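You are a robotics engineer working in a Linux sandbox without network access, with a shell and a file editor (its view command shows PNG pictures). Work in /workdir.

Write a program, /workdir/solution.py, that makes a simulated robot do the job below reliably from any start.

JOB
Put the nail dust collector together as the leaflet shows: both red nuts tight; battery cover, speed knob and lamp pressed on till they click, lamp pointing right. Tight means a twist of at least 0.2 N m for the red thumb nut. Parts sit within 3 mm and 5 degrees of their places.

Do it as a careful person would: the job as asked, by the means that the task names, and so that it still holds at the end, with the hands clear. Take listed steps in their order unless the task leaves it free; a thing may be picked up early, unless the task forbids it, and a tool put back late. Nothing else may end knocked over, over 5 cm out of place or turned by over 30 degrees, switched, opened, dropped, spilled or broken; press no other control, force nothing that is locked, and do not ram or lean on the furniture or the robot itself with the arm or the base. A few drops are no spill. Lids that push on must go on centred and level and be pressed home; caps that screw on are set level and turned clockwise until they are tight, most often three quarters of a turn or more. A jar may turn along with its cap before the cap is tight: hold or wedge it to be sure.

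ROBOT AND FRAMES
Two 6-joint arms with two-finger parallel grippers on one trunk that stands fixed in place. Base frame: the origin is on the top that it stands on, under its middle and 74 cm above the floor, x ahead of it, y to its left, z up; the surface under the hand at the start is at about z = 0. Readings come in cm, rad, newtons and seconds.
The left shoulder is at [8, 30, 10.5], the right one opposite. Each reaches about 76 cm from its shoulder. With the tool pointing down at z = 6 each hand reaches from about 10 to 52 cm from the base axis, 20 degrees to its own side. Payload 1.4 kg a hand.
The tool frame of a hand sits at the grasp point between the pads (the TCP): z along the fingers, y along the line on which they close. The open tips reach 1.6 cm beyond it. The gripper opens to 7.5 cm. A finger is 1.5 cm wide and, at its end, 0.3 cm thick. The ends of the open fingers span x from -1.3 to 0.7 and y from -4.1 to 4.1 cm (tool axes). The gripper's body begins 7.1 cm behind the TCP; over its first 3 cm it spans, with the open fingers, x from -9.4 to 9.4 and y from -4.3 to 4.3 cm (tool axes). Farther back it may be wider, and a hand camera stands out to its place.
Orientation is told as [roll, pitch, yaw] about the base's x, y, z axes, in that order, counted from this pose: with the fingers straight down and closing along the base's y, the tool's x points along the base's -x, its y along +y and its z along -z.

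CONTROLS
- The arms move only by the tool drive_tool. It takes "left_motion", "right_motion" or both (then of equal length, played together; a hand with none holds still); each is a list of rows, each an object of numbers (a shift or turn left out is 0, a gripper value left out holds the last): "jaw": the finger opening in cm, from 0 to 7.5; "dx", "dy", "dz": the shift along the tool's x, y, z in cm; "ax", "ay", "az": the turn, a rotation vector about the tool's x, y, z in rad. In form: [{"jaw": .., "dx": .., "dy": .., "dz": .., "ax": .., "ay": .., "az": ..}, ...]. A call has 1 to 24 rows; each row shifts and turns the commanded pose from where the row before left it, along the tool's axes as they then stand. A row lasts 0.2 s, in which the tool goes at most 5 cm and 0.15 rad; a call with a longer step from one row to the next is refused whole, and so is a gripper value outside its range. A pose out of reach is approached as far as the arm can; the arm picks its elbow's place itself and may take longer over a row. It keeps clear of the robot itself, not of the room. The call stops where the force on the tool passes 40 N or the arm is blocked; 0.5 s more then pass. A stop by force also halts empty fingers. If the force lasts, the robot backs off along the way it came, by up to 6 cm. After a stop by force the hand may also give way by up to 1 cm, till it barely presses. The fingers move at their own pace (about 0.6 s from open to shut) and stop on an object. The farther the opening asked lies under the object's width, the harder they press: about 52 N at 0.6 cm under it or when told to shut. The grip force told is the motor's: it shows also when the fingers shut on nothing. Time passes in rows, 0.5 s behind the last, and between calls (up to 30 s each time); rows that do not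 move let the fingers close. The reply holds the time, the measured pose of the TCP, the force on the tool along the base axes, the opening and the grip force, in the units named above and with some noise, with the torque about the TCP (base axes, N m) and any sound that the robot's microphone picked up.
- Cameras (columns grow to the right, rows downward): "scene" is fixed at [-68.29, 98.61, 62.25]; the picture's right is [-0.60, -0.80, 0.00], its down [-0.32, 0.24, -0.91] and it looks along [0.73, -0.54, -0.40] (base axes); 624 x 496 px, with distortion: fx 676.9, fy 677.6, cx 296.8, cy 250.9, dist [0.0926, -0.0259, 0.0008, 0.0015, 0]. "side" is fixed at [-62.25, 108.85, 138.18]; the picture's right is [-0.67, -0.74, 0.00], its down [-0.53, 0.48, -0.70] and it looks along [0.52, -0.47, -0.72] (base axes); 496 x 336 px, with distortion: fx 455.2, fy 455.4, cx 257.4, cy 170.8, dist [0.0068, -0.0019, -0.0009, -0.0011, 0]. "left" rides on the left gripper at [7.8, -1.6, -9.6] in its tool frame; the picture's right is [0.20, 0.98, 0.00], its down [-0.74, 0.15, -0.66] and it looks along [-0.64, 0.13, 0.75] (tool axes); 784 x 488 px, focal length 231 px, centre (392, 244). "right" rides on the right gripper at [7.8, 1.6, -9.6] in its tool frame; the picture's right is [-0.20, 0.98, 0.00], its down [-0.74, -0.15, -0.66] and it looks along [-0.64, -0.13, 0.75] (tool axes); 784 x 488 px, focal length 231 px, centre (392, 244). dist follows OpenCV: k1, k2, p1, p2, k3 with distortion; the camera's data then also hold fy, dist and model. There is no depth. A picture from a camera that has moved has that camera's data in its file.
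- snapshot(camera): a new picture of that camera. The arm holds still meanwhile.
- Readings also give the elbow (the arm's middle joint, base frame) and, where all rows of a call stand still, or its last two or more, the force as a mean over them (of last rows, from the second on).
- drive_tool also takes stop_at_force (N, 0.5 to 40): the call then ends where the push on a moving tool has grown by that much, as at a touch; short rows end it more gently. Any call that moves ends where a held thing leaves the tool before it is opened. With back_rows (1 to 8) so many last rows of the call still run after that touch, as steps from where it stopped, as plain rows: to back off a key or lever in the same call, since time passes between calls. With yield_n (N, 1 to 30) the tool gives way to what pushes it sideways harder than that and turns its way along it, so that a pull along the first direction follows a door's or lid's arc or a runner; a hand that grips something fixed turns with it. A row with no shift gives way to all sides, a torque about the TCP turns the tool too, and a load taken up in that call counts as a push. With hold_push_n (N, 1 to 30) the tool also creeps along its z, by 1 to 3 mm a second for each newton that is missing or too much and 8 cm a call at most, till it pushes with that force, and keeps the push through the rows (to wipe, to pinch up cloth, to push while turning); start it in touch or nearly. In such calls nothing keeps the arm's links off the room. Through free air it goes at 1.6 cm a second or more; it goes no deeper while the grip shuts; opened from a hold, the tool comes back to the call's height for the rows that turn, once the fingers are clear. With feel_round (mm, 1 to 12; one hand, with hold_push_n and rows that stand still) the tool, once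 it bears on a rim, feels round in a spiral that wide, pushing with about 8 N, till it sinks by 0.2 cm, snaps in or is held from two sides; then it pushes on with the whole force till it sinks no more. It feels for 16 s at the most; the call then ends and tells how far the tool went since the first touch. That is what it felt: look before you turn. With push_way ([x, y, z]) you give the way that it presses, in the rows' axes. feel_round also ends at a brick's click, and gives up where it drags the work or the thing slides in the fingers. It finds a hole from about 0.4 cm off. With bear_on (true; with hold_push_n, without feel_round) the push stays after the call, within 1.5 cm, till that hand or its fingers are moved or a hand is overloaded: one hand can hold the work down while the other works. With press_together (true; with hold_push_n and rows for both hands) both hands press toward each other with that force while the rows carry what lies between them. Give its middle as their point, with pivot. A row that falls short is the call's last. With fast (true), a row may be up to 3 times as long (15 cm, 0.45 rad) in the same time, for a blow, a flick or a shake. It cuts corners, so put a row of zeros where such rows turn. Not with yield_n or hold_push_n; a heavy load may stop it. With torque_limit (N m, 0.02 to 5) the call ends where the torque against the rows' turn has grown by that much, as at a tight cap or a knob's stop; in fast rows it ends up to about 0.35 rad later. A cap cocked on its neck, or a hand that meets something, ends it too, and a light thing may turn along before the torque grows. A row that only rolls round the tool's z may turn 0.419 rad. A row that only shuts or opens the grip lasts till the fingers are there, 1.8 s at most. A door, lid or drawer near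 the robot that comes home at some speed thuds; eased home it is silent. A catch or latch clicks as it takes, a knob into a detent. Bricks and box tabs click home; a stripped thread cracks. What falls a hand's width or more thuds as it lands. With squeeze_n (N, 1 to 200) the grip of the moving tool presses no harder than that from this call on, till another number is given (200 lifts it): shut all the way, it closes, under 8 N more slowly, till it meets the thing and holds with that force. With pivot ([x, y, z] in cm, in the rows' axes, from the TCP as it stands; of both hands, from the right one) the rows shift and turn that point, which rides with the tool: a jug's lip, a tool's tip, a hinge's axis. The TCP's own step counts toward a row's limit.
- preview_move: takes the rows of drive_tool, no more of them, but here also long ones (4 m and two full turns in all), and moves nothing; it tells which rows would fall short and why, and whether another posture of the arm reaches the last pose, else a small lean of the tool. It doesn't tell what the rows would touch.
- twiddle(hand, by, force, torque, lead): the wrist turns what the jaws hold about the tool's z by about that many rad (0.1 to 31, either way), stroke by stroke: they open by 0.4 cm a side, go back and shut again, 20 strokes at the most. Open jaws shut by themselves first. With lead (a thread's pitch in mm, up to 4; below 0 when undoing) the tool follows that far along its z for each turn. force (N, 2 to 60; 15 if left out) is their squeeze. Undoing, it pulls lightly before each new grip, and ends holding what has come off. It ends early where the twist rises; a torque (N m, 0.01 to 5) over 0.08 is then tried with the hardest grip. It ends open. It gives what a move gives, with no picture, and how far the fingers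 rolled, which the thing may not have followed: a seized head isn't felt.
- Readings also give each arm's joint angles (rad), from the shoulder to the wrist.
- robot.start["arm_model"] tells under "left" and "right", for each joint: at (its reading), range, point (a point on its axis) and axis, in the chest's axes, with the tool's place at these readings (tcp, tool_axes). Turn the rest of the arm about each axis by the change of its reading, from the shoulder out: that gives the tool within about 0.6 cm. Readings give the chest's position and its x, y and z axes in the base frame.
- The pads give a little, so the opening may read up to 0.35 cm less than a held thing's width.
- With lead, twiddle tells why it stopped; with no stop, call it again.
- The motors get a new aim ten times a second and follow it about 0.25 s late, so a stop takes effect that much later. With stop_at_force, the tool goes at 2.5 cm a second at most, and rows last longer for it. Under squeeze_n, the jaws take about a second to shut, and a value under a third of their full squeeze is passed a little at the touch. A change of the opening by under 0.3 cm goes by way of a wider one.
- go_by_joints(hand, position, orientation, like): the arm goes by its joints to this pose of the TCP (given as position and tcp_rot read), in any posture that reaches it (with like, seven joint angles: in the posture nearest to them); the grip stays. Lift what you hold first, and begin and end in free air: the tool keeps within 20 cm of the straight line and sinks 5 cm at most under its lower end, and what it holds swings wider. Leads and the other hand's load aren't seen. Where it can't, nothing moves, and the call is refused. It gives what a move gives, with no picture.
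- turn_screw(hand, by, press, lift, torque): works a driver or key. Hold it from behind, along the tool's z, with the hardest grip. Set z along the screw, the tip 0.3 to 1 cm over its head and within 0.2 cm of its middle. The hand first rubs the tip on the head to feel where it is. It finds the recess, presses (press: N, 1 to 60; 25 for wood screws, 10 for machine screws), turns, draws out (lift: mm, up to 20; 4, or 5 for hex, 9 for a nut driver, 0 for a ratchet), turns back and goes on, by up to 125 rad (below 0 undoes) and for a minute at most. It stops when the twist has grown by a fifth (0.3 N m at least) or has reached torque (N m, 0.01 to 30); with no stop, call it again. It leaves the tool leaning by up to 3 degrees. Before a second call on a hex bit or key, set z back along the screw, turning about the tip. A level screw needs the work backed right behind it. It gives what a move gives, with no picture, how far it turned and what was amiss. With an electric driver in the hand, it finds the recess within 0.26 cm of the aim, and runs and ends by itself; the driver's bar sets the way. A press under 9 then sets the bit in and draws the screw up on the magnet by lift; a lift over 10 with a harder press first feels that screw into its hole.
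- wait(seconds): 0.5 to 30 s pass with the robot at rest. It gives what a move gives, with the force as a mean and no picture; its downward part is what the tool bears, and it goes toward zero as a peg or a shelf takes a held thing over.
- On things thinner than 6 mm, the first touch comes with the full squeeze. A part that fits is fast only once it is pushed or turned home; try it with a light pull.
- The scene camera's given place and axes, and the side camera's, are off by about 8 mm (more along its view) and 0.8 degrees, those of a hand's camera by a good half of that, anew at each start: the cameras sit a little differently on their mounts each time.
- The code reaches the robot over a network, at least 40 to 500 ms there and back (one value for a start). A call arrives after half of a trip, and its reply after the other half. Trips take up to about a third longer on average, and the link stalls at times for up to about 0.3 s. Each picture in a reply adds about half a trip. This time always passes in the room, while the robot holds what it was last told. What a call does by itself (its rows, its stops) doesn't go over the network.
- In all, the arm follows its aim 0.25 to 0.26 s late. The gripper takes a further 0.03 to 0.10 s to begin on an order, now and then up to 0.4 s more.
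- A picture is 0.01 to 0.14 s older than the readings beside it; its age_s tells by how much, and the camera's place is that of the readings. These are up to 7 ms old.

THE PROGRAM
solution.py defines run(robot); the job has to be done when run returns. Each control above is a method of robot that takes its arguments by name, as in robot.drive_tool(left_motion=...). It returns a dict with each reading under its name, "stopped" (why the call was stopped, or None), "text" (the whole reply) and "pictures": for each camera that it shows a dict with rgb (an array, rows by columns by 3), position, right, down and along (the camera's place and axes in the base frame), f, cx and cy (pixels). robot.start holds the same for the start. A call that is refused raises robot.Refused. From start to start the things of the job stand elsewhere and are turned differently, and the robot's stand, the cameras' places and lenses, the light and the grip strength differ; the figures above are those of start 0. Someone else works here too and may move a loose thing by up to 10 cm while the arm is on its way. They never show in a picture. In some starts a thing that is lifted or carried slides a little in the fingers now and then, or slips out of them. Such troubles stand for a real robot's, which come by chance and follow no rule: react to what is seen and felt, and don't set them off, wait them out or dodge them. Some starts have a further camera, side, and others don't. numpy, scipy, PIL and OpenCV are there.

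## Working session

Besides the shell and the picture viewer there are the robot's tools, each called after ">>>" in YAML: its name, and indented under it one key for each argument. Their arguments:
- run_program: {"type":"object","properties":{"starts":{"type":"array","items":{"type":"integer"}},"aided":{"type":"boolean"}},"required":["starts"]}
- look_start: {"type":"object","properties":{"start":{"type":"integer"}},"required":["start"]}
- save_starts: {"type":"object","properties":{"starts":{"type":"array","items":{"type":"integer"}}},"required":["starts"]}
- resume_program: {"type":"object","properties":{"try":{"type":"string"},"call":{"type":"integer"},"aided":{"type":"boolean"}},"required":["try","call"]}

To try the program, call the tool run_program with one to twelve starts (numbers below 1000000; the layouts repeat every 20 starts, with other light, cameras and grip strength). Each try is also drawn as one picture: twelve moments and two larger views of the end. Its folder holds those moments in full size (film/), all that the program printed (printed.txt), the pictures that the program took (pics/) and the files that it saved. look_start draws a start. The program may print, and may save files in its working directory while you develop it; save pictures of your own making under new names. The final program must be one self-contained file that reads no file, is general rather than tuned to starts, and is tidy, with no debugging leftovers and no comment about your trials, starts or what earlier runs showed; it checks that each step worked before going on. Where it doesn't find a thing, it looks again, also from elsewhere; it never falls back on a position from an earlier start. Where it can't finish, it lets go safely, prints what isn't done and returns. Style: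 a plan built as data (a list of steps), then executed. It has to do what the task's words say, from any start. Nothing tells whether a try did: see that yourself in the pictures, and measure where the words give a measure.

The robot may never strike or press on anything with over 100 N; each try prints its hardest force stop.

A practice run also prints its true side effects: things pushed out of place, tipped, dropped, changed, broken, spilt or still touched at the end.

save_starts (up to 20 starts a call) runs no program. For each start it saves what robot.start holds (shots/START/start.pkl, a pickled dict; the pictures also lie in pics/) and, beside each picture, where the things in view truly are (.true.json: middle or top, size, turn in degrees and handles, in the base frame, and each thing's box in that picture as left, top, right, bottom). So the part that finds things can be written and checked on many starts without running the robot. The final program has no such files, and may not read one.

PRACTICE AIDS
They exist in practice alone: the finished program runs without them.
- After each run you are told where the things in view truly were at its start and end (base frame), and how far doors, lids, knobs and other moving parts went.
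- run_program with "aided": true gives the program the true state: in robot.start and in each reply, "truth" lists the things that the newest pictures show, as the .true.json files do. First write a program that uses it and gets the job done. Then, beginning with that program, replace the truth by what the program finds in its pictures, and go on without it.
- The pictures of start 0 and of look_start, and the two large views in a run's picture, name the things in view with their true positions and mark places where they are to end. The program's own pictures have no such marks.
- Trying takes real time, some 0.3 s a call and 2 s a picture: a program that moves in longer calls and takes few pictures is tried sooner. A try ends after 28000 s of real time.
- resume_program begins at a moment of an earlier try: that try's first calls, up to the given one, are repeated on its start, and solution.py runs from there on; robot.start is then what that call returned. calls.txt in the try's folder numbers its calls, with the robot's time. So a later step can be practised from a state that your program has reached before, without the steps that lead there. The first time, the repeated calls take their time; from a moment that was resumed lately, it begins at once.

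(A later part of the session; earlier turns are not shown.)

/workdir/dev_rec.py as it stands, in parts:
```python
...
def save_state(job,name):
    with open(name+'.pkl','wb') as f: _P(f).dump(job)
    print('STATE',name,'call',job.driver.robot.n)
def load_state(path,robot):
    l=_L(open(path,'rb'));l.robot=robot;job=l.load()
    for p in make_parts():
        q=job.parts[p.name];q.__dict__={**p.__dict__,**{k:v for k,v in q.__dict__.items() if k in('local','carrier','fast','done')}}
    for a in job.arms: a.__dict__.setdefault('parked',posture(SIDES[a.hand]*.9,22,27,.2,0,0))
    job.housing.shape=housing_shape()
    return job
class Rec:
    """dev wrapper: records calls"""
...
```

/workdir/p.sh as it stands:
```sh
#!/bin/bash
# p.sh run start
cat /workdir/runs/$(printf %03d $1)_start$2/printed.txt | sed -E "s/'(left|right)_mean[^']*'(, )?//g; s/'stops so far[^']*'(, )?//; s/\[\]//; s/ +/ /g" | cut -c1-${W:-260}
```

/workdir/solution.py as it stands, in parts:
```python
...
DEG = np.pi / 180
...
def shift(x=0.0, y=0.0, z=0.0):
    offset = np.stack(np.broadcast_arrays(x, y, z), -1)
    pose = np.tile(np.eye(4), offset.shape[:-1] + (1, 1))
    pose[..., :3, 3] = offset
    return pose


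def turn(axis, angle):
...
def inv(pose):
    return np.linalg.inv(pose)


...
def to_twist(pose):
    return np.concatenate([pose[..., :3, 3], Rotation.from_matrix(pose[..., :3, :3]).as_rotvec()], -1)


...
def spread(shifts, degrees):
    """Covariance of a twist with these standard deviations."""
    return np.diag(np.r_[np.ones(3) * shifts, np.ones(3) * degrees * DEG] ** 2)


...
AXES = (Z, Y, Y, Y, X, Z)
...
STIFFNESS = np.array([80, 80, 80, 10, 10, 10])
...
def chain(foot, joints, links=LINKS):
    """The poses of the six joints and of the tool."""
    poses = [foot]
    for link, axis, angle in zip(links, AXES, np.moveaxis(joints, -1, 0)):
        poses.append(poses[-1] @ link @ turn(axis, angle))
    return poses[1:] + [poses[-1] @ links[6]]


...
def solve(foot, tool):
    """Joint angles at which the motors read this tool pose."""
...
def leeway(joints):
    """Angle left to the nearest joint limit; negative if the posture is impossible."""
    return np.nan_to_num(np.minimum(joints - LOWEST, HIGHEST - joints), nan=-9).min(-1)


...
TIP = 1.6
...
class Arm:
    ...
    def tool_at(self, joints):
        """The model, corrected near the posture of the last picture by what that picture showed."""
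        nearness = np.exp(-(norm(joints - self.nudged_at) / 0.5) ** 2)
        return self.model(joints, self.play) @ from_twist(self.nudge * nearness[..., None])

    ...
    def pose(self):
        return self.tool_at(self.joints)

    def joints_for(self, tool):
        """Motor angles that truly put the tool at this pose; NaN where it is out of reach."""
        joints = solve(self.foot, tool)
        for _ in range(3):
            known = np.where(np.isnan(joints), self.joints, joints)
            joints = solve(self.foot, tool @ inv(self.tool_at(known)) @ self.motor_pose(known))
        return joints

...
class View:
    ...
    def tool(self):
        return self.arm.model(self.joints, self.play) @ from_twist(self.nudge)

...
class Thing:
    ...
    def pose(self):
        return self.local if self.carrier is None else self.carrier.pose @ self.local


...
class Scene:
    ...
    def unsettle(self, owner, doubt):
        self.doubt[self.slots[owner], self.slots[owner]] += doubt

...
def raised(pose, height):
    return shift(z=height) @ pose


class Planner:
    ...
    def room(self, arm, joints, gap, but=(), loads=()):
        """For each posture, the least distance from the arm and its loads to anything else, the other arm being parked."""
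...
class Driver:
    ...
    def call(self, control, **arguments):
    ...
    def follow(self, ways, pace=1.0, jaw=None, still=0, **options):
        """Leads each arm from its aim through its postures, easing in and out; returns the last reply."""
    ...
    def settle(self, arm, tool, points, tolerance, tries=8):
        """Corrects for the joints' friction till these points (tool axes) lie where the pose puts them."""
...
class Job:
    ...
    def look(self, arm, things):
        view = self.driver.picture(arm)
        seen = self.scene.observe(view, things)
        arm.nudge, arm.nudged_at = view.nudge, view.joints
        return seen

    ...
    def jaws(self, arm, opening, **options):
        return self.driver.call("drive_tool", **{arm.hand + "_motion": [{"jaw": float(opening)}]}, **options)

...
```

View /workdir/start0/pics/000_side.png

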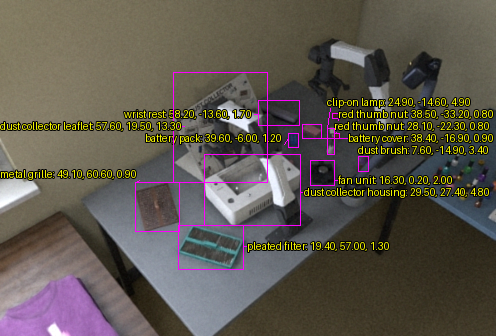

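```bash
cd /workdir && cat > x8.py <<'EOF'
def run(robot):
    R=Rec(robot);job=load_state('/workdir/runs/017_start10/peck.pkl',R);R.n=167
    part=job.parts['second nut'];arm=part.carrier;D=job.driver;place=job.place
    def tr(): return [(t['centre'],t['yaw'],t['tilt'],t['foot_top_z']) for t in R.truth if ('nut' in t['name'] and t['centre'][2]>2) or 'hous' in t['name']]
    def lk(): job.look(arm,[job.housing]);print('   H',(inv(job.housing.pose@part.seat)@arm.pose@part.local)[:3,3],tr())
    lk()
    aim0=arm.tool_at(arm.aim)
    for dz in (.3,.6):
        D.follow({arm:[arm.joints_for(raised(aim0,-dz))]},pace=.08);lk()
    save_state(job,'down')
    D.follow({arm:arm.joints},pace=.3)
    base=arm.pose;c=shift(*part.pose[:3,3]);print('tilt',base[:3,2],part.local)
    ang=np.arange(-180,181,5)*DEG
    at=lambda a,z=0:c@shift(z=z)@turn(Z,a)@inv(c)@base
    J=arm.joints_for(at(ang));ok=leeway(J)>.05;rm=np.full(len(ang),-9.);rm[ok]=job.planner.room(arm,J[ok],3.4,[part]);print(np.c_[ang/DEG,leeway(J),rm].T)
    good=rm>.2;i=36;lo=hi=i
    while lo>0 and good[lo-1]: lo-=1
    while hi<72 and good[hi+1]: hi+=1
    lo,hi=ang[lo],ang[hi];print('range',lo/DEG,hi/DEG)
    a=0;z=0;done=False
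    job.jaws(arm,0,squeeze_n=15)
    for stroke in range(8):
        while a>lo+.01:
            b=max(lo,a-.7);z=min(z,arm.pose[2,3]-base[2,3])
            o=D.follow({arm:arm.joints_for(at(np.linspace(a,b,6)[1:],z-.1))},pace=1,torque_limit=.2);a=b
            if o['stopped']: done=True;break
        lk()
        if done: break
        D.follow({arm:arm.joints},pace=.3)
        job.jaws(arm,3.4)
        D.follow({arm:arm.joints_for(at(np.linspace(a,hi,12)[1:],z))},pace=1);a=hi
        lk();D.settle(arm,at(a,z),[(0,0,TIP)],.08)
        job.jaws(arm,0)
    save_state(job,'turn');print(' '*2500)
EOF
cat src/*.py dev_rec.py xl.py x8.py > solution.py
```

```text
(no output)
```

>>> resume_program:
  try: "017_start10"
  call: 167
  aided: true

```text
start 10: the program ran to its end; ended at 357 s after 99 calls; force stops 0; side effects: dc nut1 is still touched; picture: runs/019_start10/film.png
truly, at the start (base frame, cm): dust collector housing middle [26.4, -17.9, 4.8], turned -76.0 degrees; fan unit middle [22.1, -44.1, 2.0], turned 178.0 degrees; pleated filter middle [31.1, 12.6, 1.3], turned -168.0 degrees; metal grille middle [57.5, 13.1, 0.9], turned 165.0 degrees; battery pack middle [21.6, -67.6, 1.2], turned 177.0 degrees; dust brush middle [52.3, -65.6, 3.4], turned -10.0 degrees; wrist rest middle [57.0, -55.0, 1.7], turned -17.0 degrees; red thumb nut middle [31.4, -55.0, 0.8], turned 51.0 degrees; red thumb nut middle [47.9, -25.7, 0.8], turned -137.0 degrees; battery cover middle [39.5, -59.5, 0.9], turned -62.0 degrees; speed knob middle [7.4, -47.6, 0.9], turned -156.0 degrees; clip-on lamp middle [24.4, -58.2, 4.9], turned 88.0 degrees
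truly, at the end (base frame, cm): dust collector housing middle [26.2, -17.9, 4.8], turned -77.0 degrees; fan unit middle [23.7, -18.5, 2.9], turned -77.0 degrees; pleated filter middle [31.1, 12.6, 1.3], turned -168.0 degrees; metal grille middle [57.5, 13.1, 0.9], turned 165.0 degrees; battery pack middle [21.6, -67.6, 1.2], turned 177.0 degrees; dust brush middle [52.3, -65.6, 3.4], turned -10.0 degrees; wrist rest middle [57.0, -55.0, 1.7], turned -17.0 degrees; red thumb nut middle [31.4, -55.0, 0.8], turned 51.0 degrees; red thumb nut middle [25.1, -24.3, 4.4], turned 116.0 degrees; battery cover middle [39.5, -59.5, 0.9], turned -62.0 degrees; speed knob middle [7.4, -47.6, 0.9], turned -156.0 degrees; clip-on lamp middle [24.4, -58.2, 4.9], turned 88.0 degrees; folded purple t-shirt middle [26.6, 72.3, 0.9], turned -91.0 degrees; dust collector leaflet middle [62.1, -20.0, 13.3], turned -90.0 degrees
```

```bash
cd /workdir && W=330 ./p.sh 19 10
```

```text
 look #168 nudge [-0.09 0.07 -0.04 0.02 0.03 -0.49] housing 0.72/0.80/3011
 H [-0.06 0.16 0.69] [([26.2, -17.9, 4.8], -77.0, 0, [0.0, 9.6]), ([25.1, -24.3, 4.8], 161.0, 1, [4.0, 5.7])]
 #169 t210.9 r [ 25.04 -23.36 6.00] F [1.3, -1.6, 3.4] [0.2, 0.0, 0.02] g 2.49 50.9 
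 look #170 nudge [-0.25 -0.06 -0.06 0.18 -0.01 -0.19] housing 0.70/0.87/3000
 H [-0.00 0.12 0.54] [([26.1, -17.9, 4.8], -77.0, 0, [0.0, 9.6]), ([25.0, -24.3, 4.7], 161.0, 0, [3.9, 5.5])]
 #171 t212.7 r [ 25.05 -23.40 6.00] F [-1.3, 0.4, 5.7] [-0.05, 0.12, -0.07] g 2.49 50.9 
 look #172 nudge [-0.23 -0.06 -0.07 0.19 -0.08 -0.39] housing 0.73/0.86/2996
 H [-0.01 0.12 0.54] [([26.1, -17.9, 4.8], -77.0, 0, [0.0, 9.6]), ([25.0, -24.3, 4.7], 160.0, 0, [3.9, 5.5])]
STATE down call 172
 #173 t213.9 r [ 25.08 -23.55 6.05] F [0.2, 1.1, 0.3] [-0.05, -0.03, -0.02] g 2.49 50.9 
tilt [ 0.02 -0.02 -1.00] [[-0.26 -0.97 -0.01 -0.21]
 [-0.97 0.26 -0.02 -0.01]
 [ 0.02 0.01 -1.00 2.14]
 [ 0.00 0.00 0.00 1.00]]
[[-180.00 -175.00 -170.00 -165.00 -160.00 -155.00 -150.00 -145.00 -140.00 -135.00 -130.00 -125.00 -120.00 -115.00 -110.00 -105.00 -100.00 -95.00 -90.00 -85.00 -80.00 -75.00 -70.00 -65.00 -60.00 -55.00 -50.00
 -45.00 -40.00 -35.00 -30.00 -25.00 -20.00 -15.00 -10.00 -5.00 0.00 5.00 10.00 15.00 20.00 25.00 30.00 35.00 40.00 45.00 50.00 55.00 60.00 65.00 70.00 75.00 80.00 85.00
 90.00 95.00 100.00 105.00 110.00 115.00 120.00 125.00 130.00 135.00 140.00 145.00 150.00 155.00 160.00 165.00 170.00 175.00 180.00]
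 [ -1.06 -1.00 -0.89 -0.78 -0.67 -0.56 -0.46 -0.35 -0.25 -0.15 -0.05 0.04 0.14 0.23 0.32 0.41 0.47 0.48 0.48 0.49 0.50 0.50 0.51 0.51 0.52 0.52 0.52
 0.53 0.53 0.54 0.54 0.54 0.54 0.55 0.55 0.55 0.55 0.55 0.55 0.56 0.56 0.56 0.56 0.56 0.56 0.55 0.55 0.55 0.55 0.55 0.54 0.54 0.53 0.53
 0.52 0.52 0.51 0.48 0.39 0.30 0.21 0.11 0.01 -0.09 -0.19 -0.29 -0.40 -0.51 -0.61 -0.72 -0.83 -0.95 -1.06]
 [ -9.00 -9.00 -9.00 -9.00 -9.00 -9.00 -9.00 -9.00 -9.00 -9.00 -9.00 -9.00 0.11 0.11 0.11 0.13 0.29 0.48 0.70 0.52 0.34 0.22 0.22 0.22 0.22 0.22 0.21
 0.21 0.20 0.22 0.37 0.54 0.74 0.95 0.99 0.99 0.99 0.99 1.00 1.00 1.01 1.02 1.03 1.04 1.04 1.05 1.05 1.06 1.06 1.06 1.06 1.06 1.06 1.06
 1.06 1.07 1.07 1.07 1.07 1.07 1.07 1.07 -9.00 -9.00 -9.00 -9.00 -9.00 -9.00 -9.00 -9.00 -9.00 -9.00 -9.00]]
range -35.0 125.00000000000001
 #174 t215.3 r [ 25.09 -23.54 6.05] F [0.0, 1.7, 0.8] [-0.01, -0.03, -0.01] g 2.52 17.0 {'squeeze_n': 15} 
 #175 t217.3 r [ 25.07 -23.77 6.05] F [2.4, 0.3, 2.8] [0.11, 0.06, 0.07] g 2.52 17.5 {'torque_limit': 0.2} 
 look #176 nudge [-0.25 0.05 -0.02 -0.12 0.01 -0.51] housing 0.73/0.84/1796
 H [ 0.22 0.05 0.51] [([26.1, -17.9, 4.8], -77.0, 0, [0.0, 9.6]), ([25.0, -24.3, 4.7], 127.0, 0, [3.9, 5.5])]
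 #177 t218.5 r [ 25.05 -23.79 6.02] F [-1.5, 0.7, -0.7] [-0.05, -0.05, -0.05] g 2.52 17.1 
 #178 t219.5 r [ 25.24 -23.68 6.10] F [-1.0, 1.4, 1.1] [-0.08, -0.04, 0.05] g 3.42 0.1 
 #179 t224.6 r [ 25.67 -23.16 6.72] F [-0.3, 1.4, -0.1] [0.02, -0.03, -0.04] g 3.42 0.1 
 look #180 nudge [ 0.09 -0.09 0.05 0.14 -0.14 -0.51] housing 0.81/0.41/2265
 H [ 0.29 0.53 0.59] [([26.1, -17.9, 4.8], -77.0, 0, [0.0, 9.6]), ([25.0, -24.3, 4.7], 131.0, 0, [3.9, 5.5])]
 #181 t225.8 r [ 25.24 -23.19 6.58] F [-1.0, -0.4, -1.6] [-0.02, -0.09, 0.02] g 3.42 0.0 
 #182 t226.7 r [ 25.19 -23.15 6.56] F [-0.7, 0.0, 0.3] [-0.01, -0.03, 0.03] g 3.42 0.1 
 #183 t227.9 r [ 25.15 -23.02 6.64] F [-0.1, 0.5, 2.5] [-0.02, 0.03, -0.02] g 3.42 0.0 
 #184 t229.3 r [ 25.16 -22.94 6.66] F [-0.2, -0.2, 0.1] [-0.03, 0.0, 0.0] g 2.52 12.3 
 #185 t231.4 r [ 25.04 -23.22 6.38] F [-1.6, 0.1, 0.5] [0.04, 0.1, 0.04] g 2.52 12.6 {'torque_limit': 0.2} 
 #186 t233.7 r [ 24.89 -23.46 6.09] F [-2.3, -2.3, 2.7] [-0.03, 0.11, 0.11] g 2.52 12.9 {'torque_limit': 0.2} 
 #187 t235.9 r [ 24.77 -23.62 5.96] F [-3.4, -0.7, 0.8] [0.04, 0.14, 0.06] g 2.52 12.8 {'torque_limit': 0.2} 
 #188 t237.9 r [ 24.76 -23.69 5.99] F [0.8, 0.7, 3.5] [0.15, 0.0, 0.01] g 2.52 13.0 {'torque_limit': 0.2} 
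 look #189 nudge [-0.13 0.13 -0.03 0.04 -0.09 -0.16] housing 0.57/0.80/1795
 H [-0.09 -0.28 0.49] [([26.1, -17.9, 4.8], -77.0, 0, [0.0, 9.6]), ([25.0, -24.3, 4.6], -28.0, 0, [3.8, 5.4])]
 #190 t239.1 r [ 24.66 -23.67 5.98] F [1.6, -0.1, 1.1] [-0.06, 0.04, 0.03] g 2.52 12.5 
 #191 t240.1 r [ 24.77 -23.60 6.01] F [-0.2, 0.7, 1.3] [-0.06, -0.02, 0.03] g 3.42 0.1 
 #192 t245.2 r [ 25.55 -23.01 6.45] F [1.1, 1.4, -0.4] [0.01, -0.02, -0.01] g 3.42 0.0 
 look #193 nudge [ 0.05 -0.06 0.04 0.10 -0.14 -0.50] housing 0.84/0.38/2248
 H [ 0.13 0.46 0.33] [([26.1, -17.9, 4.8], -77.0, 0, [0.0, 9.6]), ([25.0, -24.3, 4.6], -29.0, 0, [3.8, 5.4])]
 #194 t246.4 r [ 25.29 -23.16 6.42] F [1.2, 0.2, 0.3] [-0.01, 0.03, -0.02] g 3.42 0.2 
 #195 t247.3 r [ 25.09 -23.19 6.45] F [-0.6, 0.6, -0.6] [-0.02, -0.06, 0.03] g 3.42 0.1 
 #196 t248.1 r [ 25.01 -23.05 6.52] F [0.6, 0.0, -0.5] [0.02, 0.01, 0.05] g 3.42 0.1 
 #197 t248.9 r [ 25.12 -23.09 6.59] F [-0.3, -0.4, -1.4] [-0.01, -0.02, -0.03] g 3.42 0.0 
 #198 t249.8 r [ 25.16 -23.07 6.59] F [-1.1, 1.2, -0.2] [0.0, 0.01, 0.02] g 3.42 0.0 
 #199 t251.2 r [ 25.24 -23.04 6.59] F [-1.4, -0.2, 0.5] [-0.06, -0.01, -0.07] g 2.49 12.3 
 #200 t253.2 r [ 25.06 -23.24 6.24] F [-1.6, -1.6, 3.7] [0.03, 0.1, 0.03] g 2.49 12.0 {'torque_limit': 0.2} 
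 #201 t255.3 r [ 24.83 -23.51 6.00] F [-2.0, -0.8, 2.9] [0.0, 0.05, 0.06] g 2.49 11.7 {'torque_limit': 0.2} 
 #202 t257.6 r [ 24.70 -23.66 5.89] F [-1.2, -0.4, 2.7] [0.11, 0.08, 0.07] g 2.49 11.9 {'torque_limit': 0.2} 
 #203 t259.6 r [ 24.68 -23.67 5.90] F [0.0, 1.0, 1.3] [0.07, -0.01, 0.03] g 2.49 11.8 {'torque_limit': 0.2} 
 look #204 nudge [-0.15 0.11 -0.03 -0.05 -0.01 -0.42] housing 0.58/0.79/1803
 H [-0.12 -0.34 0.41] [([26.2, -17.9, 4.8], -77.0, 0, [0.0, 9.6]), ([25.0, -24.3, 4.6], 175.0, 0, [3.8, 5.4])]
 #205 t261.1 r [ 24.62 -23.66 5.88] F [-4.5, 0.0, 0.1] [-0.02, -0.07, -0.03] g 2.49 11.8 
 #206 t262.1 r [ 24.67 -23.57 5.90] F [-2.2, 1.3, 2.3] [-0.18, -0.11, 0.02] g 3.36 0.0 
 #207 t267.1 r [ 25.37 -23.14 6.35] F [1.0, 3.5, 1.6] [-0.06, 0.02, -0.05] g 3.39 0.1 
 look #208 nudge [ 0.04 -0.03 0.04 -0.01 -0.11 -0.43] housing 0.82/0.37/2264
 H [ 0.23 0.23 0.25] [([26.2, -17.9, 4.8], -77.0, 0, [0.0, 9.6]), ([25.0, -24.3, 4.6], 175.0, 0, [3.8, 5.4])]
 #209 t268.4 r [ 25.21 -23.05 6.46] F [1.1, -0.3, 0.8] [-0.01, -0.03, -0.01] g 3.39 0.0 
 #210 t269.2 r [ 25.21 -23.05 6.45] F [1.3, -0.8, 0.4] [0.04, -0.04, 0.03] g 3.39 0.0 
 #211 t270.0 r [ 25.14 -23.11 6.40] F [-1.2, 0.0, 0.4] [0.01, -0.03, 0.01] g 3.39 0.1 
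 #212 t270.9 r [ 25.16 -23.06 6.41] F [0.5, 0.4, 0.3] [0.0, -0.05, -0.01] g 3.39 0.0 
 #213 t271.7 r [ 25.17 -23.04 6.48] F [-0.2, -1.0, -0.7] [0.01, -0.02, 0.03] g 3.39 0.1 
 #214 t273.2 r [ 25.25 -23.01 6.53] F [0.5, 0.0, -0.1] [-0.07, 0.0, -0.04] g 2.52 12.8 
 #215 t275.2 r [ 25.06 -23.21 6.18] F [-0.7, -1.0, 1.7] [-0.03, 0.2, 0.1] g 2.52 12.6 {'torque_limit': 0.2} 
 #216 t277.3 r [ 24.89 -23.49 5.90] F [-2.2, 0.3, 2.2] [0.01, 0.02, 0.05] g 2.52 12.9 {'torque_limit': 0.2} 
 #217 t279.5 r [ 24.73 -23.64 5.80] F [-2.7, 0.0, 2.6] [0.01, 0.06, 0.03] g 2.49 11.7 {'torque_limit': 0.2} 
 #218 t281.6 r [ 24.72 -23.68 5.82] F [-2.6, 1.5, 1.2] [-0.06, -0.05, 0.06] g 2.49 11.1 {'torque_limit': 0.2} 
 look #219 nudge [-0.13 0.14 -0.04 -0.08 0.04 -0.47] housing 0.72/0.85/1810
 H [-0.14 -0.29 0.33] [([26.2, -17.9, 4.8], -77.0, 0, [0.0, 9.6]), ([25.0, -24.3, 4.6], 21.0, 0, [3.8, 5.4])]
 #220 t282.8 r [ 24.66 -23.67 5.81] F [-0.6, 1.2, 1.6] [-0.09, 0.03, -0.01] g 2.49 10.6 
 #221 t283.6 r [ 24.74 -23.49 5.85] F [-0.6, 1.4, 2.8] [-0.12, -0.05, 0.03] g 3.39 0.0 
 #222 t288.6 r [ 25.35 -22.90 6.24] F [1.5, 2.3, 1.6] [0.02, 0.0, -0.06] g 3.39 0.0 
 look #223 nudge [ 0.06 -0.04 0.05 0.10 -0.10 -0.34] housing 0.82/0.41/2267
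 H [ 0.03 0.34 0.12] [([26.2, -17.9, 4.8], -77.0, 0, [0.0, 9.6]), ([25.0, -24.3, 4.6], 21.0, 0, [3.8, 5.4])]
 #224 t289.9 r [ 25.23 -22.98 6.37] F [0.5, 1.4, 0.1] [0.01, -0.05, 0.0] g 3.39 0.1 
 #225 t290.7 r [ 25.20 -23.02 6.35] F [0.3, 1.0, -0.5] [0.01, 0.0, 0.0] g 3.39 0.0 
 #226 t292.2 r [ 25.20 -23.01 6.35] F [0.4, -1.0, -1.1] [-0.02, -0.04, 0.0] g 2.55 12.6 
 #227 t294.2 r [ 25.08 -23.19 6.00] F [-1.5, -2.0, 2.4] [0.03, 0.06, 0.06] g 2.55 13.2 {'torque_limit': 0.2} 
 #228 t296.3 r [ 24.89 -23.45 5.78] F [-2.9, -0.4, 1.5] [-0.02, -0.04, 0.01] g 2.55 12.5 {'torque_limit': 0.2} 
 #229 t298.5 r [ 24.75 -23.63 5.67] F [0.2, -0.1, 3.2] [0.05, 0.14, 0.04] g 2.52 12.4 {'torque_limit': 0.2} 
 #230 t300.6 r [ 24.72 -23.67 5.67] F [-0.9, 0.2, 2.7] [0.17, 0.0, 0.05] g 2.52 12.7 {'torque_limit': 0.2} 
 look #231 nudge [-0.14 0.13 -0.03 -0.02 0.01 -0.49] housing 0.73/0.85/1845
 H [-0.12 -0.26 0.17] [([26.2, -17.9, 4.8], -77.0, 0, [0.0, 9.6]), ([25.0, -24.3, 4.5], -135.0, 0, [3.7, 5.3])]
 #232 t301.7 r [ 24.66 -23.56 5.68] F [-4.5, -0.3, 0.7] [0.08, -0.01, -0.01] g 2.52 12.3 
 #233 t302.6 r [ 24.80 -23.40 5.72] F [-1.0, 0.8, 1.0] [-0.07, -0.03, 0.06] g 3.42 0.1 
 #234 t307.6 r [ 25.37 -22.93 6.13] F [0.9, 1.6, 0.2] [0.0, -0.03, -0.05] g 3.42 0.0 
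 look #235 nudge [ 0.03 -0.01 0.04 0.09 -0.05 -0.44] housing 0.81/0.40/2243
 H [ 0.04 0.30 0.02] [([26.2, -17.9, 4.8], -77.0, 0, [0.0, 9.6]), ([25.0, -24.3, 4.5], -136.0, 0, [3.7, 5.3])]
 #236 t308.8 r [ 25.14 -23.08 6.10] F [0.4, 1.8, 0.4] [0.03, -0.01, 0.01] g 3.42 0.2 
 #237 t309.6 r [ 25.11 -23.14 6.07] F [-0.7, -0.1, -0.6] [-0.01, 0.0, 0.01] g 3.42 0.1 
 #238 t310.5 r [ 25.18 -23.04 6.30] F [0.0, -0.4, -0.5] [0.0, -0.05, 0.02] g 3.42 0.0 
 #239 t312.0 r [ 25.26 -23.09 6.29] F [-2.1, -0.2, 0.0] [0.0, -0.1, -0.03] g 2.55 12.9 
 #240 t314.0 r [ 25.05 -23.17 5.95] F [0.2, -1.9, 3.0] [0.03, 0.22, 0.09] g 2.55 12.8 {'torque_limit': 0.2} 
 #241 t316.1 r [ 24.88 -23.51 5.72] F [2.4, 0.0, 2.7] [0.01, 0.1, 0.09] g 2.55 13.1 {'torque_limit': 0.2} 
 #242 t318.3 r [ 24.73 -23.64 5.61] F [-1.9, -0.1, 2.9] [0.08, 0.07, 0.07] g 2.55 13.3 {'torque_limit': 0.2} 
 #243 t320.3 r [ 24.69 -23.64 5.64] F [1.0, 0.7, 1.2] [0.17, -0.03, 0.04] g 2.55 13.0 {'torque_limit': 0.2} 
 look #244 nudge [-0.13 0.11 -0.02 -0.06 0.01 -0.48] housing 0.74/0.84/1793
 H [-0.16 -0.32 0.14] [([26.2, -17.9, 4.8], -77.0, 0, [0.0, 9.6]), ([25.0, -24.3, 4.5], 67.0, 0, [3.7, 5.3])]
 #245 t321.5 r [ 24.57 -23.58 5.59] F [-4.6, 0.5, -0.5] [0.07, -0.07, -0.04] g 2.55 13.1 
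 #246 t322.6 r [ 24.73 -23.32 5.65] F [-1.3, 1.1, -0.5] [-0.02, -0.05, 0.03] g 3.44 0.1 
 #247 t327.6 r [ 25.36 -22.96 6.21] F [1.4, 1.7, 0.4] [0.02, 0.02, 0.01] g 3.44 0.0 
 look #248 nudge [ 0.01 -0.01 0.04 0.04 -0.14 -0.39] housing 0.83/0.40/2229
 H [ 0.07 0.28 0.10] [([26.2, -17.9, 4.8], -77.0, 0, [0.0, 9.6]), ([25.0, -24.3, 4.5], 67.0, 0, [3.7, 5.3])]
 #249 t328.8 r [ 25.21 -23.06 6.15] F [0.8, 1.5, 1.3] [-0.02, -0.01, 0.02] g 3.44 0.0 
 #250 t330.2 r [ 25.24 -23.07 6.14] F [0.0, -1.2, 0.5] [-0.05, 0.05, -0.01] g 2.52 10.7 
 #251 t332.3 r [ 25.07 -23.31 5.84] F [-1.0, -1.0, 0.3] [-0.01, 0.2, 0.04] g 2.49 11.1 {'torque_limit': 0.2} 
 #252 t334.3 r [ 24.86 -23.51 5.57] F [0.0, 1.1, 3.3] [0.02, 0.1, 0.01] g 2.49 11.0 {'torque_limit': 0.2} 
 #253 t336.4 r [ 24.70 -23.65 5.48] F [-1.2, 0.0, 2.9] [0.07, 0.03, 0.06] g 2.49 10.9 {'torque_limit': 0.2} 
 #254 t338.4 r [ 24.68 -23.67 5.53] F [-0.2, 1.4, 1.3] [0.06, -0.09, 0.11] g 2.49 10.8 {'torque_limit': 0.2} 
 look #255 nudge [-0.10 0.11 -0.01 -0.01 0.01 -0.44] housing 0.57/0.83/1776
 H [-0.16 -0.34 0.03] [([26.2, -17.9, 4.8], -77.0, 0, [0.0, 9.6]), ([25.0, -24.3, 4.4], -93.0, 0, [3.6, 5.2])]
 #256 t339.6 r [ 24.59 -23.60 5.52] F [-0.9, 0.7, -0.2] [0.01, 0.01, -0.01] g 2.49 11.5 
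 #257 t340.7 r [ 24.69 -23.32 5.67] F [-0.2, 0.5, 0.2] [-0.03, 0.03, 0.04] g 3.39 0.1 
 #258 t345.7 r [ 25.30 -23.01 6.09] F [0.0, 2.1, 1.5] [-0.01, 0.01, -0.02] g 3.39 0.2 
 look #259 nudge [ 0.00 -0.03 0.04 -0.00 -0.09 -0.45] housing 0.82/0.40/2244
 H [ 0.07 0.23 -0.02] [([26.2, -17.9, 4.8], -77.0, 0, [0.0, 9.6]), ([25.1, -24.3, 4.4], -95.0, 0, [3.6, 5.2])]
 #260 t347.0 r [ 25.26 -23.03 6.06] F [-0.4, 0.6, -0.1] [-0.01, -0.04, 0.04] g 3.39 0.2 
 #261 t348.4 r [ 25.18 -23.01 6.01] F [1.7, 1.0, 1.2] [-0.07, 0.08, 0.0] g 2.52 13.7 
 #262 t350.5 r [ 25.06 -23.19 5.68] F [-0.6, -1.2, 1.1] [0.05, 0.0, 0.03] g 2.52 13.6 {'torque_limit': 0.2} 
 #263 t352.7 r [ 24.89 -23.51 5.43] F [1.7, 0.3, 1.9] [0.07, 0.17, 0.07] g 2.52 13.1 {'torque_limit': 0.2} 
 #264 t354.9 r [ 24.80 -23.65 5.32] F [0.3, 1.2, 1.8] [0.0, 0.11, 0.02] g 2.52 11.9 {'torque_limit': 0.2} 
 #265 t357.0 r [ 24.70 -23.69 5.33] F [-0.1, 0.1, 0.3] [0.03, 0.05, -0.05] g 2.49 12.1 {'torque_limit': 0.2} stopped in row 7 (right hand): the torque grew by the amount asked; the commanded pose is now the measured one ['stopped in row 7 (right hand): the torque grew by the amount asked; the commanded pose is now the measured o
 look #266 nudge [-0.09 0.18 -0.03 0.04 -0.11 -0.32] housing 0.57/0.82/1826
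 H [-0.07 -0.28 -0.16] [([26.2, -17.9, 4.8], -77.0, 0, [0.0, 9.6]), ([25.1, -24.3, 4.4], 116.0, 0, [3.6, 5.2])]
STATE turn call 266
 
```

```bash
cd /workdir && cat > x9.py <<'EOF'
def run(robot):
    R=Rec(robot);job=load_state('/workdir/runs/019_start10/down.pkl',R);R.n=172
    part=job.parts['second nut'];arm=part.carrier;D=job.driver;place=job.place
    def tr(): return [(t['centre'],t['yaw'],t['tilt'],t['foot_top_z']) for t in R.truth if ('nut' in t['name'] and t['centre'][2]>2) or 'hous' in t['name']]
    def lk(): job.look(arm,[job.housing]);print('   H',(inv(job.housing.pose@part.seat)@arm.pose@part.local)[:3,3],tr(),arm.joints/DEG)
    D.follow({arm:arm.joints},pace=.3)
    base=arm.pose;c=shift(*part.pose[:3,3])
    at=lambda a,z=0:c@shift(z=z)@turn(Z,a)@inv(c)@base
    job.jaws(arm,3.4)
    D.follow({arm:arm.joints_for(at(np.linspace(0,.8,12)[1:]))},pace=1)
    lk();D.settle(arm,at(.8),[(0,0,TIP)],.08);lk()
    for by in (0.5,2,12,31,31):
        o=D.call('twiddle',hand=arm.hand,by=by,force=12,torque=.3,lead=1.0);print(o['text'][-700:]);lk()
    print([t for t in R.truth if 'nut' in t['name']])
    print(' '*2500)
EOF
cat src/*.py dev_rec.py xl.py x9.py > solution.py
```

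```text
(no output)
```

>>> resume_program:
  try: "019_start10"
  call: 172
  aided: true

```text
start 10: the program ran to its end; ended at 290 s after 22 calls; force stops 0; side effects: none; picture: runs/020_start10/film.png
truly, at the start (base frame, cm): dust collector housing middle [26.4, -17.9, 4.8], turned -76.0 degrees; fan unit middle [22.1, -44.1, 2.0], turned 178.0 degrees; pleated filter middle [31.1, 12.6, 1.3], turned -168.0 degrees; metal grille middle [57.5, 13.1, 0.9], turned 165.0 degrees; battery pack middle [21.6, -67.6, 1.2], turned 177.0 degrees; dust brush middle [52.3, -65.6, 3.4], turned -10.0 degrees; wrist rest middle [57.0, -55.0, 1.7], turned -17.0 degrees; red thumb nut middle [31.4, -55.0, 0.8], turned 51.0 degrees; red thumb nut middle [47.9, -25.7, 0.8], turned -137.0 degrees; battery cover middle [39.5, -59.5, 0.9], turned -62.0 degrees; speed knob middle [7.4, -47.6, 0.9], turned -156.0 degrees; clip-on lamp middle [24.4, -58.2, 4.9], turned 88.0 degrees
truly, at the end (base frame, cm): dust collector housing middle [26.3, -17.9, 4.8], turned -78.0 degrees; fan unit middle [23.8, -18.4, 2.9], turned -78.0 degrees; pleated filter middle [31.1, 12.6, 1.3], turned -168.0 degrees; metal grille middle [57.5, 13.1, 0.9], turned 165.0 degrees; battery pack middle [21.6, -67.6, 1.2], turned 177.0 degrees; dust brush middle [52.3, -65.6, 3.4], turned -10.0 degrees; wrist rest middle [57.0, -55.0, 1.7], turned -17.0 degrees; red thumb nut middle [31.4, -55.0, 0.8], turned 51.0 degrees; red thumb nut middle [25.1, -24.3, 4.7], turned 72.0 degrees; battery cover middle [39.5, -59.5, 0.9], turned -62.0 degrees; speed knob middle [7.4, -47.6, 0.9], turned -156.0 degrees; clip-on lamp middle [24.4, -58.2, 4.9], turned 88.0 degrees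; folded purple t-shirt middle [26.6, 72.3, 0.9], turned -91.0 degrees; dust collector leaflet middle [62.1, -20.0, 13.3], turned -90.0 degrees
```

```bash
cd /workdir && W=700 ./p.sh 20 10 | grep -v -E "^(right|left|chest)_?"
```

```text
 #173 t213.9 r [ 25.09 -23.53 6.06] F [1.6, 2.1, 1.4] [-0.11, -0.02, -0.03] g 2.49 50.9 
 #174 t214.9 r [ 25.09 -23.53 6.05] F [-1.7, 0.9, 0.8] [-0.02, 0.02, -0.06] g 3.39 0.0 
 #175 t217.2 r [ 25.42 -23.35 6.04] F [1.9, 0.7, -0.1] [-0.01, 0.0, -0.03] g 3.39 0.3 
 look #176 nudge [-0.06 -0.19 0.01 -0.04 -0.08 -0.23] housing 0.77/0.71/2843
 H [ 0.21 0.40 0.41] [([26.1, -17.9, 4.8], -77.0, 0, [0.0, 9.6]), ([25.0, -24.3, 4.7], 161.0, 0, [3.9, 5.5])] [ 25.18 -11.76 129.23 55.75 -1.04 -35.33]
 #177 t218.5 r [ 25.32 -23.26 6.26] F [2.3, 0.6, 0.2] [0.08, 0.01, -0.02] g 3.39 0.1 
 #178 t219.3 r [ 25.14 -23.27 6.26] F [2.4, -0.4, 0.4] [0.06, -0.02, 0.03] g 3.39 0.1 
 #179 t220.2 r [ 25.06 -23.37 6.24] F [4.2, 2.8, 1.0] [-0.02, 0.0, 0.02] g 3.39 0.1 
 #180 t221.0 r [ 25.02 -23.28 6.23] F [1.0, -0.6, 1.1] [-0.05, 0.02, 0.02] g 3.39 0.2 
 #181 t221.9 r [ 24.99 -23.29 6.20] F [-4.9, -0.5, -2.5] [0.02, -0.06, -0.02] g 3.39 0.1 
 #182 t222.8 r [ 24.98 -23.26 6.16] F [-1.6, -1.5, -0.8] [-0.05, -0.01, 0.0] g 3.39 0.0 
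 #183 t223.6 r [ 25.05 -23.27 6.16] F [-1.8, -0.2, 0.2] [-0.03, 0.07, -0.01] g 3.39 0.0 
 look #184 nudge [-0.08 -0.14 -0.02 -0.02 -0.06 -0.41] housing 0.78/0.73/2770
 H [ 0.07 0.07 0.56] [([26.1, -17.9, 4.8], -77.0, 0, [0.0, 9.6]), ([25.0, -24.3, 4.7], 161.0, 0, [3.9, 5.5])] [ 26.32 -12.39 129.50 56.29 -0.37 -34.96]
 #185 t229.5 r [ 25.06 -23.30 6.15] F [-1.4, 0.2, -0.3] [-0.03, -0.01, 0.07] g 3.89 0.1 {'hand': 'right', 'by': 0.5, 'force': 12, 'torque': 0.3, 'lead': 1.0} ['fingers rolled: 0.506', 'strokes: 1']
.0, 0.4, -0.5]
fingers rolled: 0.506
strokes: 1
 look #186 nudge [-0.17 -0.04 -0.05 0.16 -0.01 -0.40] housing 0.76/0.73/3666
 H [-0.14 0.12 0.65] [([26.1, -17.9, 4.8], -77.0, 0, [0.0, 9.6]), ([25.0, -24.3, 4.7], 134.0, 0, [3.9, 5.5])] [ 21.31 -10.18 127.63 56.27 -0.73 -11.74]
 #187 t281.9 r [ 25.29 -24.01 8.81] F [0.0, 0.4, -0.3] [-0.01, 0.02, 0.05] g 0.0 0.0 {'hand': 'right', 'by': 2, 'force': 12, 'torque': 0.3, 'lead': 1.0} the grip shut on nothing ['fingers rolled: 1.065', 'strokes: 2', 'stopped: the grip shut on nothing']
0.17, 0.16, -0.06]
fingers rolled: 1.065
strokes: 2
stopped: the grip shut on nothing
 look #188 nudge [-0.15 0.15 -0.01 0.12 -0.22 -0.65] housing 0.77/0.85/1960
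 H [ 0.13 0.24 3.18] [([26.3, -17.9, 4.8], -78.0, 0, [0.0, 9.6]), ([25.1, -24.3, 4.7], 72.0, 0, [3.9, 5.5])] [ 8.70 -12.77 123.95 62.77 -2.39 31.68]
 #189 t284.4 r [ 25.29 -24.01 8.81] F [-0.3, 0.9, -1.1] [-0.03, -0.01, 0.0] g 0.0 0.0 {'hand': 'right', 'by': 12, 'force': 12, 'torque': 0.3, 'lead': 1.0} the jaws are shut, and hold nothing ['fingers rolled: 0.0', 'strokes: 0', 'stopped: the jaws are shut, and hold nothing']
, 0.18]
fingers rolled: 0.0
strokes: 0
stopped: the jaws are shut, and hold nothing
 look #190 nudge [-0.13 0.14 -0.01 0.14 -0.22 -0.58] housing 0.73/0.85/1984
 H [ 0.12 0.23 3.18] [([26.3, -17.9, 4.8], -78.0, 0, [0.0, 9.6]), ([25.1, -24.3, 4.7], 72.0, 0, [3.9, 5.5])] [ 8.70 -12.77 123.95 62.77 -2.39 31.68]
 #191 t286.9 r [ 25.29 -24.01 8.81] F [-0.5, 0.0, -0.6] [0.01, -0.02, 0.02] g 0.0 0.0 {'hand': 'right', 'by': 31, 'force': 12, 'torque': 0.3, 'lead': 1.0} the jaws are shut, and hold nothing ['fingers rolled: 0.0', 'strokes: 0', 'stopped: the jaws are shut, and hold nothing']
0.13]
fingers rolled: 0.0
strokes: 0
stopped: the jaws are shut, and hold nothing
 look #192 nudge [-0.14 0.14 -0.01 0.13 -0.20 -0.60] housing 0.77/0.85/1961
 H [ 0.13 0.24 3.18] [([26.3, -17.9, 4.8], -78.0, 0, [0.0, 9.6]), ([25.1, -24.3, 4.7], 72.0, 0, [3.9, 5.5])] [ 8.70 -12.77 123.95 62.77 -2.39 31.68]
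 #193 t289.4 r [ 25.29 -24.01 8.81] F [-0.2, -0.3, -0.2] [0.01, 0.06, 0.07] g 0.0 0.1 {'hand': 'right', 'by': 31, 'force': 12, 'torque': 0.3, 'lead': 1.0} the jaws are shut, and hold nothing ['fingers rolled: 0.0', 'strokes: 0', 'stopped: the jaws are shut, and hold nothing']
6, 0.12]
fingers rolled: 0.0
strokes: 0
stopped: the jaws are shut, and hold nothing
 look #194 nudge [-0.14 0.13 -0.00 0.12 -0.18 -0.60] housing 0.76/0.86/1962
 H [ 0.13 0.25 3.17] [([26.3, -17.9, 4.8], -78.0, 0, [0.0, 9.6]), ([25.1, -24.3, 4.7], 72.0, 0, [3.9, 5.5])] [ 8.70 -12.77 123.95 62.77 -2.39 31.68]
[{'name': 'red thumb nut', 'centre': [31.4, -55.0, 0.8], 'size': [2.6, 2.6, 1.6], 'yaw': 51.0, 'tilt': 0, 'foot_top_z': [0.0, 1.6]}, {'name': 'red thumb nut', 'centre': [25.1, -24.3, 4.7], 'size': [2.6, 2.6, 1.6], 'yaw': 72.0, 'tilt': 0, 'foot_top_z': [3.9, 5.5]}]
 
```

```bash
cd /workdir && cat > x10.py <<'EOF'
def wrench(arm):
    *poses, tool = chain(np.eye(4), arm.joints)
    J=np.array([np.r_[np.cross(p[:3,ax],(tool[:3,3]-p[:3,3])/100),p[:3,ax]] for p,ax in zip(poses,AXES)])
    return np.linalg.solve(J,STIFFNESS*(arm.aim-arm.joints))
def run(robot):
    R=Rec(robot);job=load_state('/workdir/runs/019_start10/turn.pkl',R);R.n=266
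    part=job.parts['second nut'];arm=part.carrier;D=job.driver;place=job.place
    def tr(): return [(t['centre'],t['yaw'],t['tilt'],t['foot_top_z']) for t in R.truth if ('nut' in t['name'] and t['centre'][2]>2) or 'hous' in t['name']]
    def lk(): job.scene.unsettle(job.housing,spread([.05,.05,0],[0,0,.3]));job.look(arm,[job.housing]);print('   H',(inv(job.housing.pose@part.seat)@arm.pose@shift(-.15,0,TIP))[:3,3],tr())
    part.carrier=job.housing;part.local=part.seat
    y0=to_twist(inv(job.housing.pose@part.seat)@arm.pose@inv(part.grips[0]))[5]
    at=lambda a:job.housing.pose@part.seat@shift(z=.3)@turn(Z,y0+a)@part.grips[0]
    lo,hi=0,2.6;a=0;done=False
    for stroke in range(9):
        D.follow({arm:arm.joints},pace=.3)
        job.jaws(arm,3.6)
        D.follow({arm:arm.joints_for(at(np.linspace(a,hi,12)[1:]))},pace=1);a=hi
        D.settle(arm,at(a),[(0,0,TIP)],.15)
        job.jaws(arm,0,squeeze_n=15)
        while a>lo+.01:
            b=max(lo,a-.45)
            o=D.follow({arm:arm.joints_for(at(np.linspace(a,b,6)[1:]))},pace=1);a=b;w=wrench(arm);print('       W',w)
            if w[5]<-.2: done=True;break
        lk()
        if done: break
    save_state(job,'snug')
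    for k in range(4):
        b=a-.05;o=D.follow({arm:arm.joints_for(at(np.linspace(a,b,6)[1:]))},pace=.3);a=b;print('       W',wrench(arm));lk()
    print(' '*2500)
EOF
cat src/*.py dev_rec.py xl.py x10.py > solution.py
```

```text
(no output)
```

>>> resume_program:
  try: "019_start10"
  call: 266
  aided: true

```text
start 10: the program ran to its end; ended at 385 s after 20 calls; force stops 0; side effects: dc nut1 is still touched; dc case is still touched; picture: runs/021_start10/film.png
truly, at the start (base frame, cm): dust collector housing middle [26.4, -17.9, 4.8], turned -76.0 degrees; fan unit middle [22.1, -44.1, 2.0], turned 178.0 degrees; pleated filter middle [31.1, 12.6, 1.3], turned -168.0 degrees; metal grille middle [57.5, 13.1, 0.9], turned 165.0 degrees; battery pack middle [21.6, -67.6, 1.2], turned 177.0 degrees; dust brush middle [52.3, -65.6, 3.4], turned -10.0 degrees; wrist rest middle [57.0, -55.0, 1.7], turned -17.0 degrees; red thumb nut middle [31.4, -55.0, 0.8], turned 51.0 degrees; red thumb nut middle [47.9, -25.7, 0.8], turned -137.0 degrees; battery cover middle [39.5, -59.5, 0.9], turned -62.0 degrees; speed knob middle [7.4, -47.6, 0.9], turned -156.0 degrees; clip-on lamp middle [24.4, -58.2, 4.9], turned 88.0 degrees
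truly, at the end (base frame, cm): dust collector housing middle [26.9, -18.3, 4.8], turned -81.0 degrees; fan unit middle [24.4, -18.7, 2.9], turned -81.0 degrees; pleated filter middle [31.1, 12.6, 1.3], turned -168.0 degrees; metal grille middle [57.5, 13.1, 0.9], turned 165.0 degrees; battery pack middle [21.6, -67.6, 1.2], turned 177.0 degrees; dust brush middle [52.3, -65.6, 3.4], turned -10.0 degrees; wrist rest middle [57.0, -55.0, 1.7], turned -17.0 degrees; red thumb nut middle [31.4, -55.0, 0.8], turned 51.0 degrees; red thumb nut middle [25.4, -24.6, 4.3], turned -39.0 degrees; battery cover middle [39.5, -59.5, 0.9], turned -62.0 degrees; speed knob middle [7.4, -47.6, 0.9], turned -156.0 degrees; clip-on lamp middle [24.4, -58.2, 4.9], turned 88.0 degrees; folded purple t-shirt middle [26.6, 72.3, 0.9], turned -91.0 degrees; dust collector leaflet middle [62.1, -20.0, 13.3], turned -90.0 degrees
```

```bash
cd /workdir && W=200 ./p.sh 21 10 | grep -E " W | H |STATE|Error|look" | cut -c1-170; W=200 ./p.sh 21 10 | tail -32 | grep '#'
```

```text
 W [ 2.33 -0.02 1.42 0.02 0.61 -0.09]
 W [ 0.60 0.36 1.47 0.05 0.20 -0.07]
 W [ 1.24 1.55 1.78 -0.27 0.32 -0.05]
 W [ 3.31 0.43 1.90 -0.11 0.75 -0.12]
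 W [-0.09 0.68 1.05 -0.16 -0.07 -0.07]
 W [-3.11 -2.13 0.13 0.42 -0.80 -0.33]
 look #278 nudge [-0.03 0.06 0.01 -0.12 0.19 -0.27] housing 0.62/0.83/1908
 H [ 0.05 -0.10 0.59] [([26.2, -18.0, 4.8], -77.0, 0, [0.0, 9.6]), ([25.1, -24.4, 4.3], -30.0, 0, [3.5, 5.1])]
STATE snug call 278
 W [-2.74 -1.12 0.56 0.26 -0.65 -0.62]
 look #280 nudge [ 0.01 0.05 0.01 -0.08 0.16 -0.08] housing 0.63/0.86/1889
 H [ 0.05 -0.09 0.58] [([26.2, -18.0, 4.8], -77.0, 0, [0.0, 9.6]), ([25.1, -24.4, 4.3], -31.0, 0, [3.5, 5.1])]
 W [-2.79 -3.24 0.49 0.68 -0.67 -0.86]
 look #282 nudge [ 0.02 0.05 0.01 -0.07 0.09 -0.12] housing 0.61/0.80/1841
 H [ 0.06 -0.07 0.57] [([26.2, -18.0, 4.8], -77.0, 0, [0.0, 9.6]), ([25.1, -24.4, 4.3], -33.0, 0, [3.5, 5.1])]
 W [-2.01 -5.15 0.60 1.08 -0.44 -0.93]
 look #284 nudge [ 0.08 0.09 0.01 0.06 -0.04 -0.15] housing 0.62/0.81/1847[ 0.10 0.02 0.00 0.00 0.00 -0.34]
 H [-0.03 -0.01 0.56] [([26.3, -18.0, 4.8], -78.0, 0, [0.0, 9.6]), ([25.1, -24.4, 4.3], -35.0, 0, [3.5, 5.1])]
 W [-3.44 -4.00 -0.37 0.95 -0.72 -0.81]
 look #286 nudge [ 0.25 0.02 0.09 0.19 -0.29 -0.58] housing 0.58/0.79/1773[ 0.14 0.19 0.00 -0.00 0.00 -1.40]
 H [ 0.12 -0.05 0.53] [([26.9, -18.3, 4.8], -81.0, 0, [0.0, 9.6]), ([25.4, -24.6, 4.3], -39.0, 0, [3.5, 5.1])]
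 #272 t368.4 r [ 24.96 -22.84 5.87] F [-1.0, -0.6, -0.5] [0.0, 0.05, 0.03] g 2.49 14.5 
 #273 t370.3 r [ 25.03 -23.10 5.70] F [-1.8, -0.7, 0.2] [0.04, -0.1, 0.03] g 2.49 14.2 
 #274 t372.1 r [ 25.06 -23.32 5.57] F [-0.2, 1.7, 0.6] [-0.05, 0.08, 0.06] g 2.49 13.8 
 #275 t373.9 r [ 25.01 -23.53 5.54] F [-0.3, 0.6, -0.5] [0.08, 0.12, 0.06] g 2.49 14.8 
 #276 t375.8 r [ 25.01 -23.77 5.54] F [-0.6, 2.7, 0.6] [-0.11, -0.02, 0.07] g 2.49 13.6 
 #277 t377.4 r [ 25.01 -23.88 5.58] F [2.9, 2.5, 1.6] [-0.17, 0.04, 0.28] g 2.46 14.0 
 look #278 nudge [-0.03 0.06 0.01 -0.12 0.19 -0.27] housing 0.62/0.83/1908
 #279 t379.2 r [ 25.00 -23.87 5.60] F [1.5, 3.6, 0.1] [-0.5, 0.0, 0.55] g 2.46 13.0 
 look #280 nudge [ 0.01 0.05 0.01 -0.08 0.16 -0.08] housing 0.63/0.86/1889
 #281 t381.1 r [ 24.99 -23.87 5.60] F [-0.7, 1.7, 1.0] [-0.66, -0.12, 0.76] g 2.46 13.5 
 look #282 nudge [ 0.02 0.05 0.01 -0.07 0.09 -0.12] housing 0.61/0.80/1841
 #283 t382.8 r [ 25.05 -23.91 5.60] F [-3.9, 3.9, -0.6] [-0.81, -0.16, 0.79] g 2.46 13.0 
 look #284 nudge [ 0.08 0.09 0.01 0.06 -0.04 -0.15] housing 0.62/0.81/1847[ 0.10 0.02 0.00 0.00 0.00 -0.34]
 #285 t384.6 r [ 25.28 -24.19 5.68] F [1.5, 4.8, 0.5] [-0.89, 0.04, 0.7] g 2.46 13.8 
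 look #286 nudge [ 0.25 0.02 0.09 0.19 -0.29 -0.58] housing 0.58/0.79/1773[ 0.14 0.19 0.00 -0.00 0.00 -1.40]
```

```bash
cd /workdir && sed -i 's/lo,hi=0,2.6/lo,hi=0.5,2.6/; s/range(4):/range(8):/' x10.py && cat src/*.py dev_rec.py xl.py x10.py > solution.py
```

```text
(no output)
```

>>> resume_program:
  try: "019_start10"
  call: 266
  aided: true

```text
start 10: the program ran to its end; ended at 405 s after 36 calls; force stops 0; side effects: dc nut1 is still touched; picture: runs/022_start10/film.png
truly, at the start (base frame, cm): dust collector housing middle [26.4, -17.9, 4.8], turned -76.0 degrees; fan unit middle [22.1, -44.1, 2.0], turned 178.0 degrees; pleated filter middle [31.1, 12.6, 1.3], turned -168.0 degrees; metal grille middle [57.5, 13.1, 0.9], turned 165.0 degrees; battery pack middle [21.6, -67.6, 1.2], turned 177.0 degrees; dust brush middle [52.3, -65.6, 3.4], turned -10.0 degrees; wrist rest middle [57.0, -55.0, 1.7], turned -17.0 degrees; red thumb nut middle [31.4, -55.0, 0.8], turned 51.0 degrees; red thumb nut middle [47.9, -25.7, 0.8], turned -137.0 degrees; battery cover middle [39.5, -59.5, 0.9], turned -62.0 degrees; speed knob middle [7.4, -47.6, 0.9], turned -156.0 degrees; clip-on lamp middle [24.4, -58.2, 4.9], turned 88.0 degrees
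truly, at the end (base frame, cm): dust collector housing middle [26.2, -17.9, 4.8], turned -77.0 degrees; fan unit middle [23.7, -18.5, 2.9], turned -77.0 degrees; pleated filter middle [31.1, 12.6, 1.3], turned -168.0 degrees; metal grille middle [57.5, 13.1, 0.9], turned 165.0 degrees; battery pack middle [21.6, -67.6, 1.2], turned 177.0 degrees; dust brush middle [52.3, -65.6, 3.4], turned -10.0 degrees; wrist rest middle [57.0, -55.0, 1.7], turned -17.0 degrees; red thumb nut middle [31.4, -55.0, 0.8], turned 51.0 degrees; red thumb nut middle [25.1, -24.4, 4.3], turned -102.0 degrees; battery cover middle [39.5, -59.5, 0.9], turned -62.0 degrees; speed knob middle [7.4, -47.6, 0.9], turned -156.0 degrees; clip-on lamp middle [24.4, -58.2, 4.9], turned 88.0 degrees; folded purple t-shirt middle [26.6, 72.3, 0.9], turned -91.0 degrees; dust collector leaflet middle [62.1, -20.0, 13.3], turned -90.0 degrees
```

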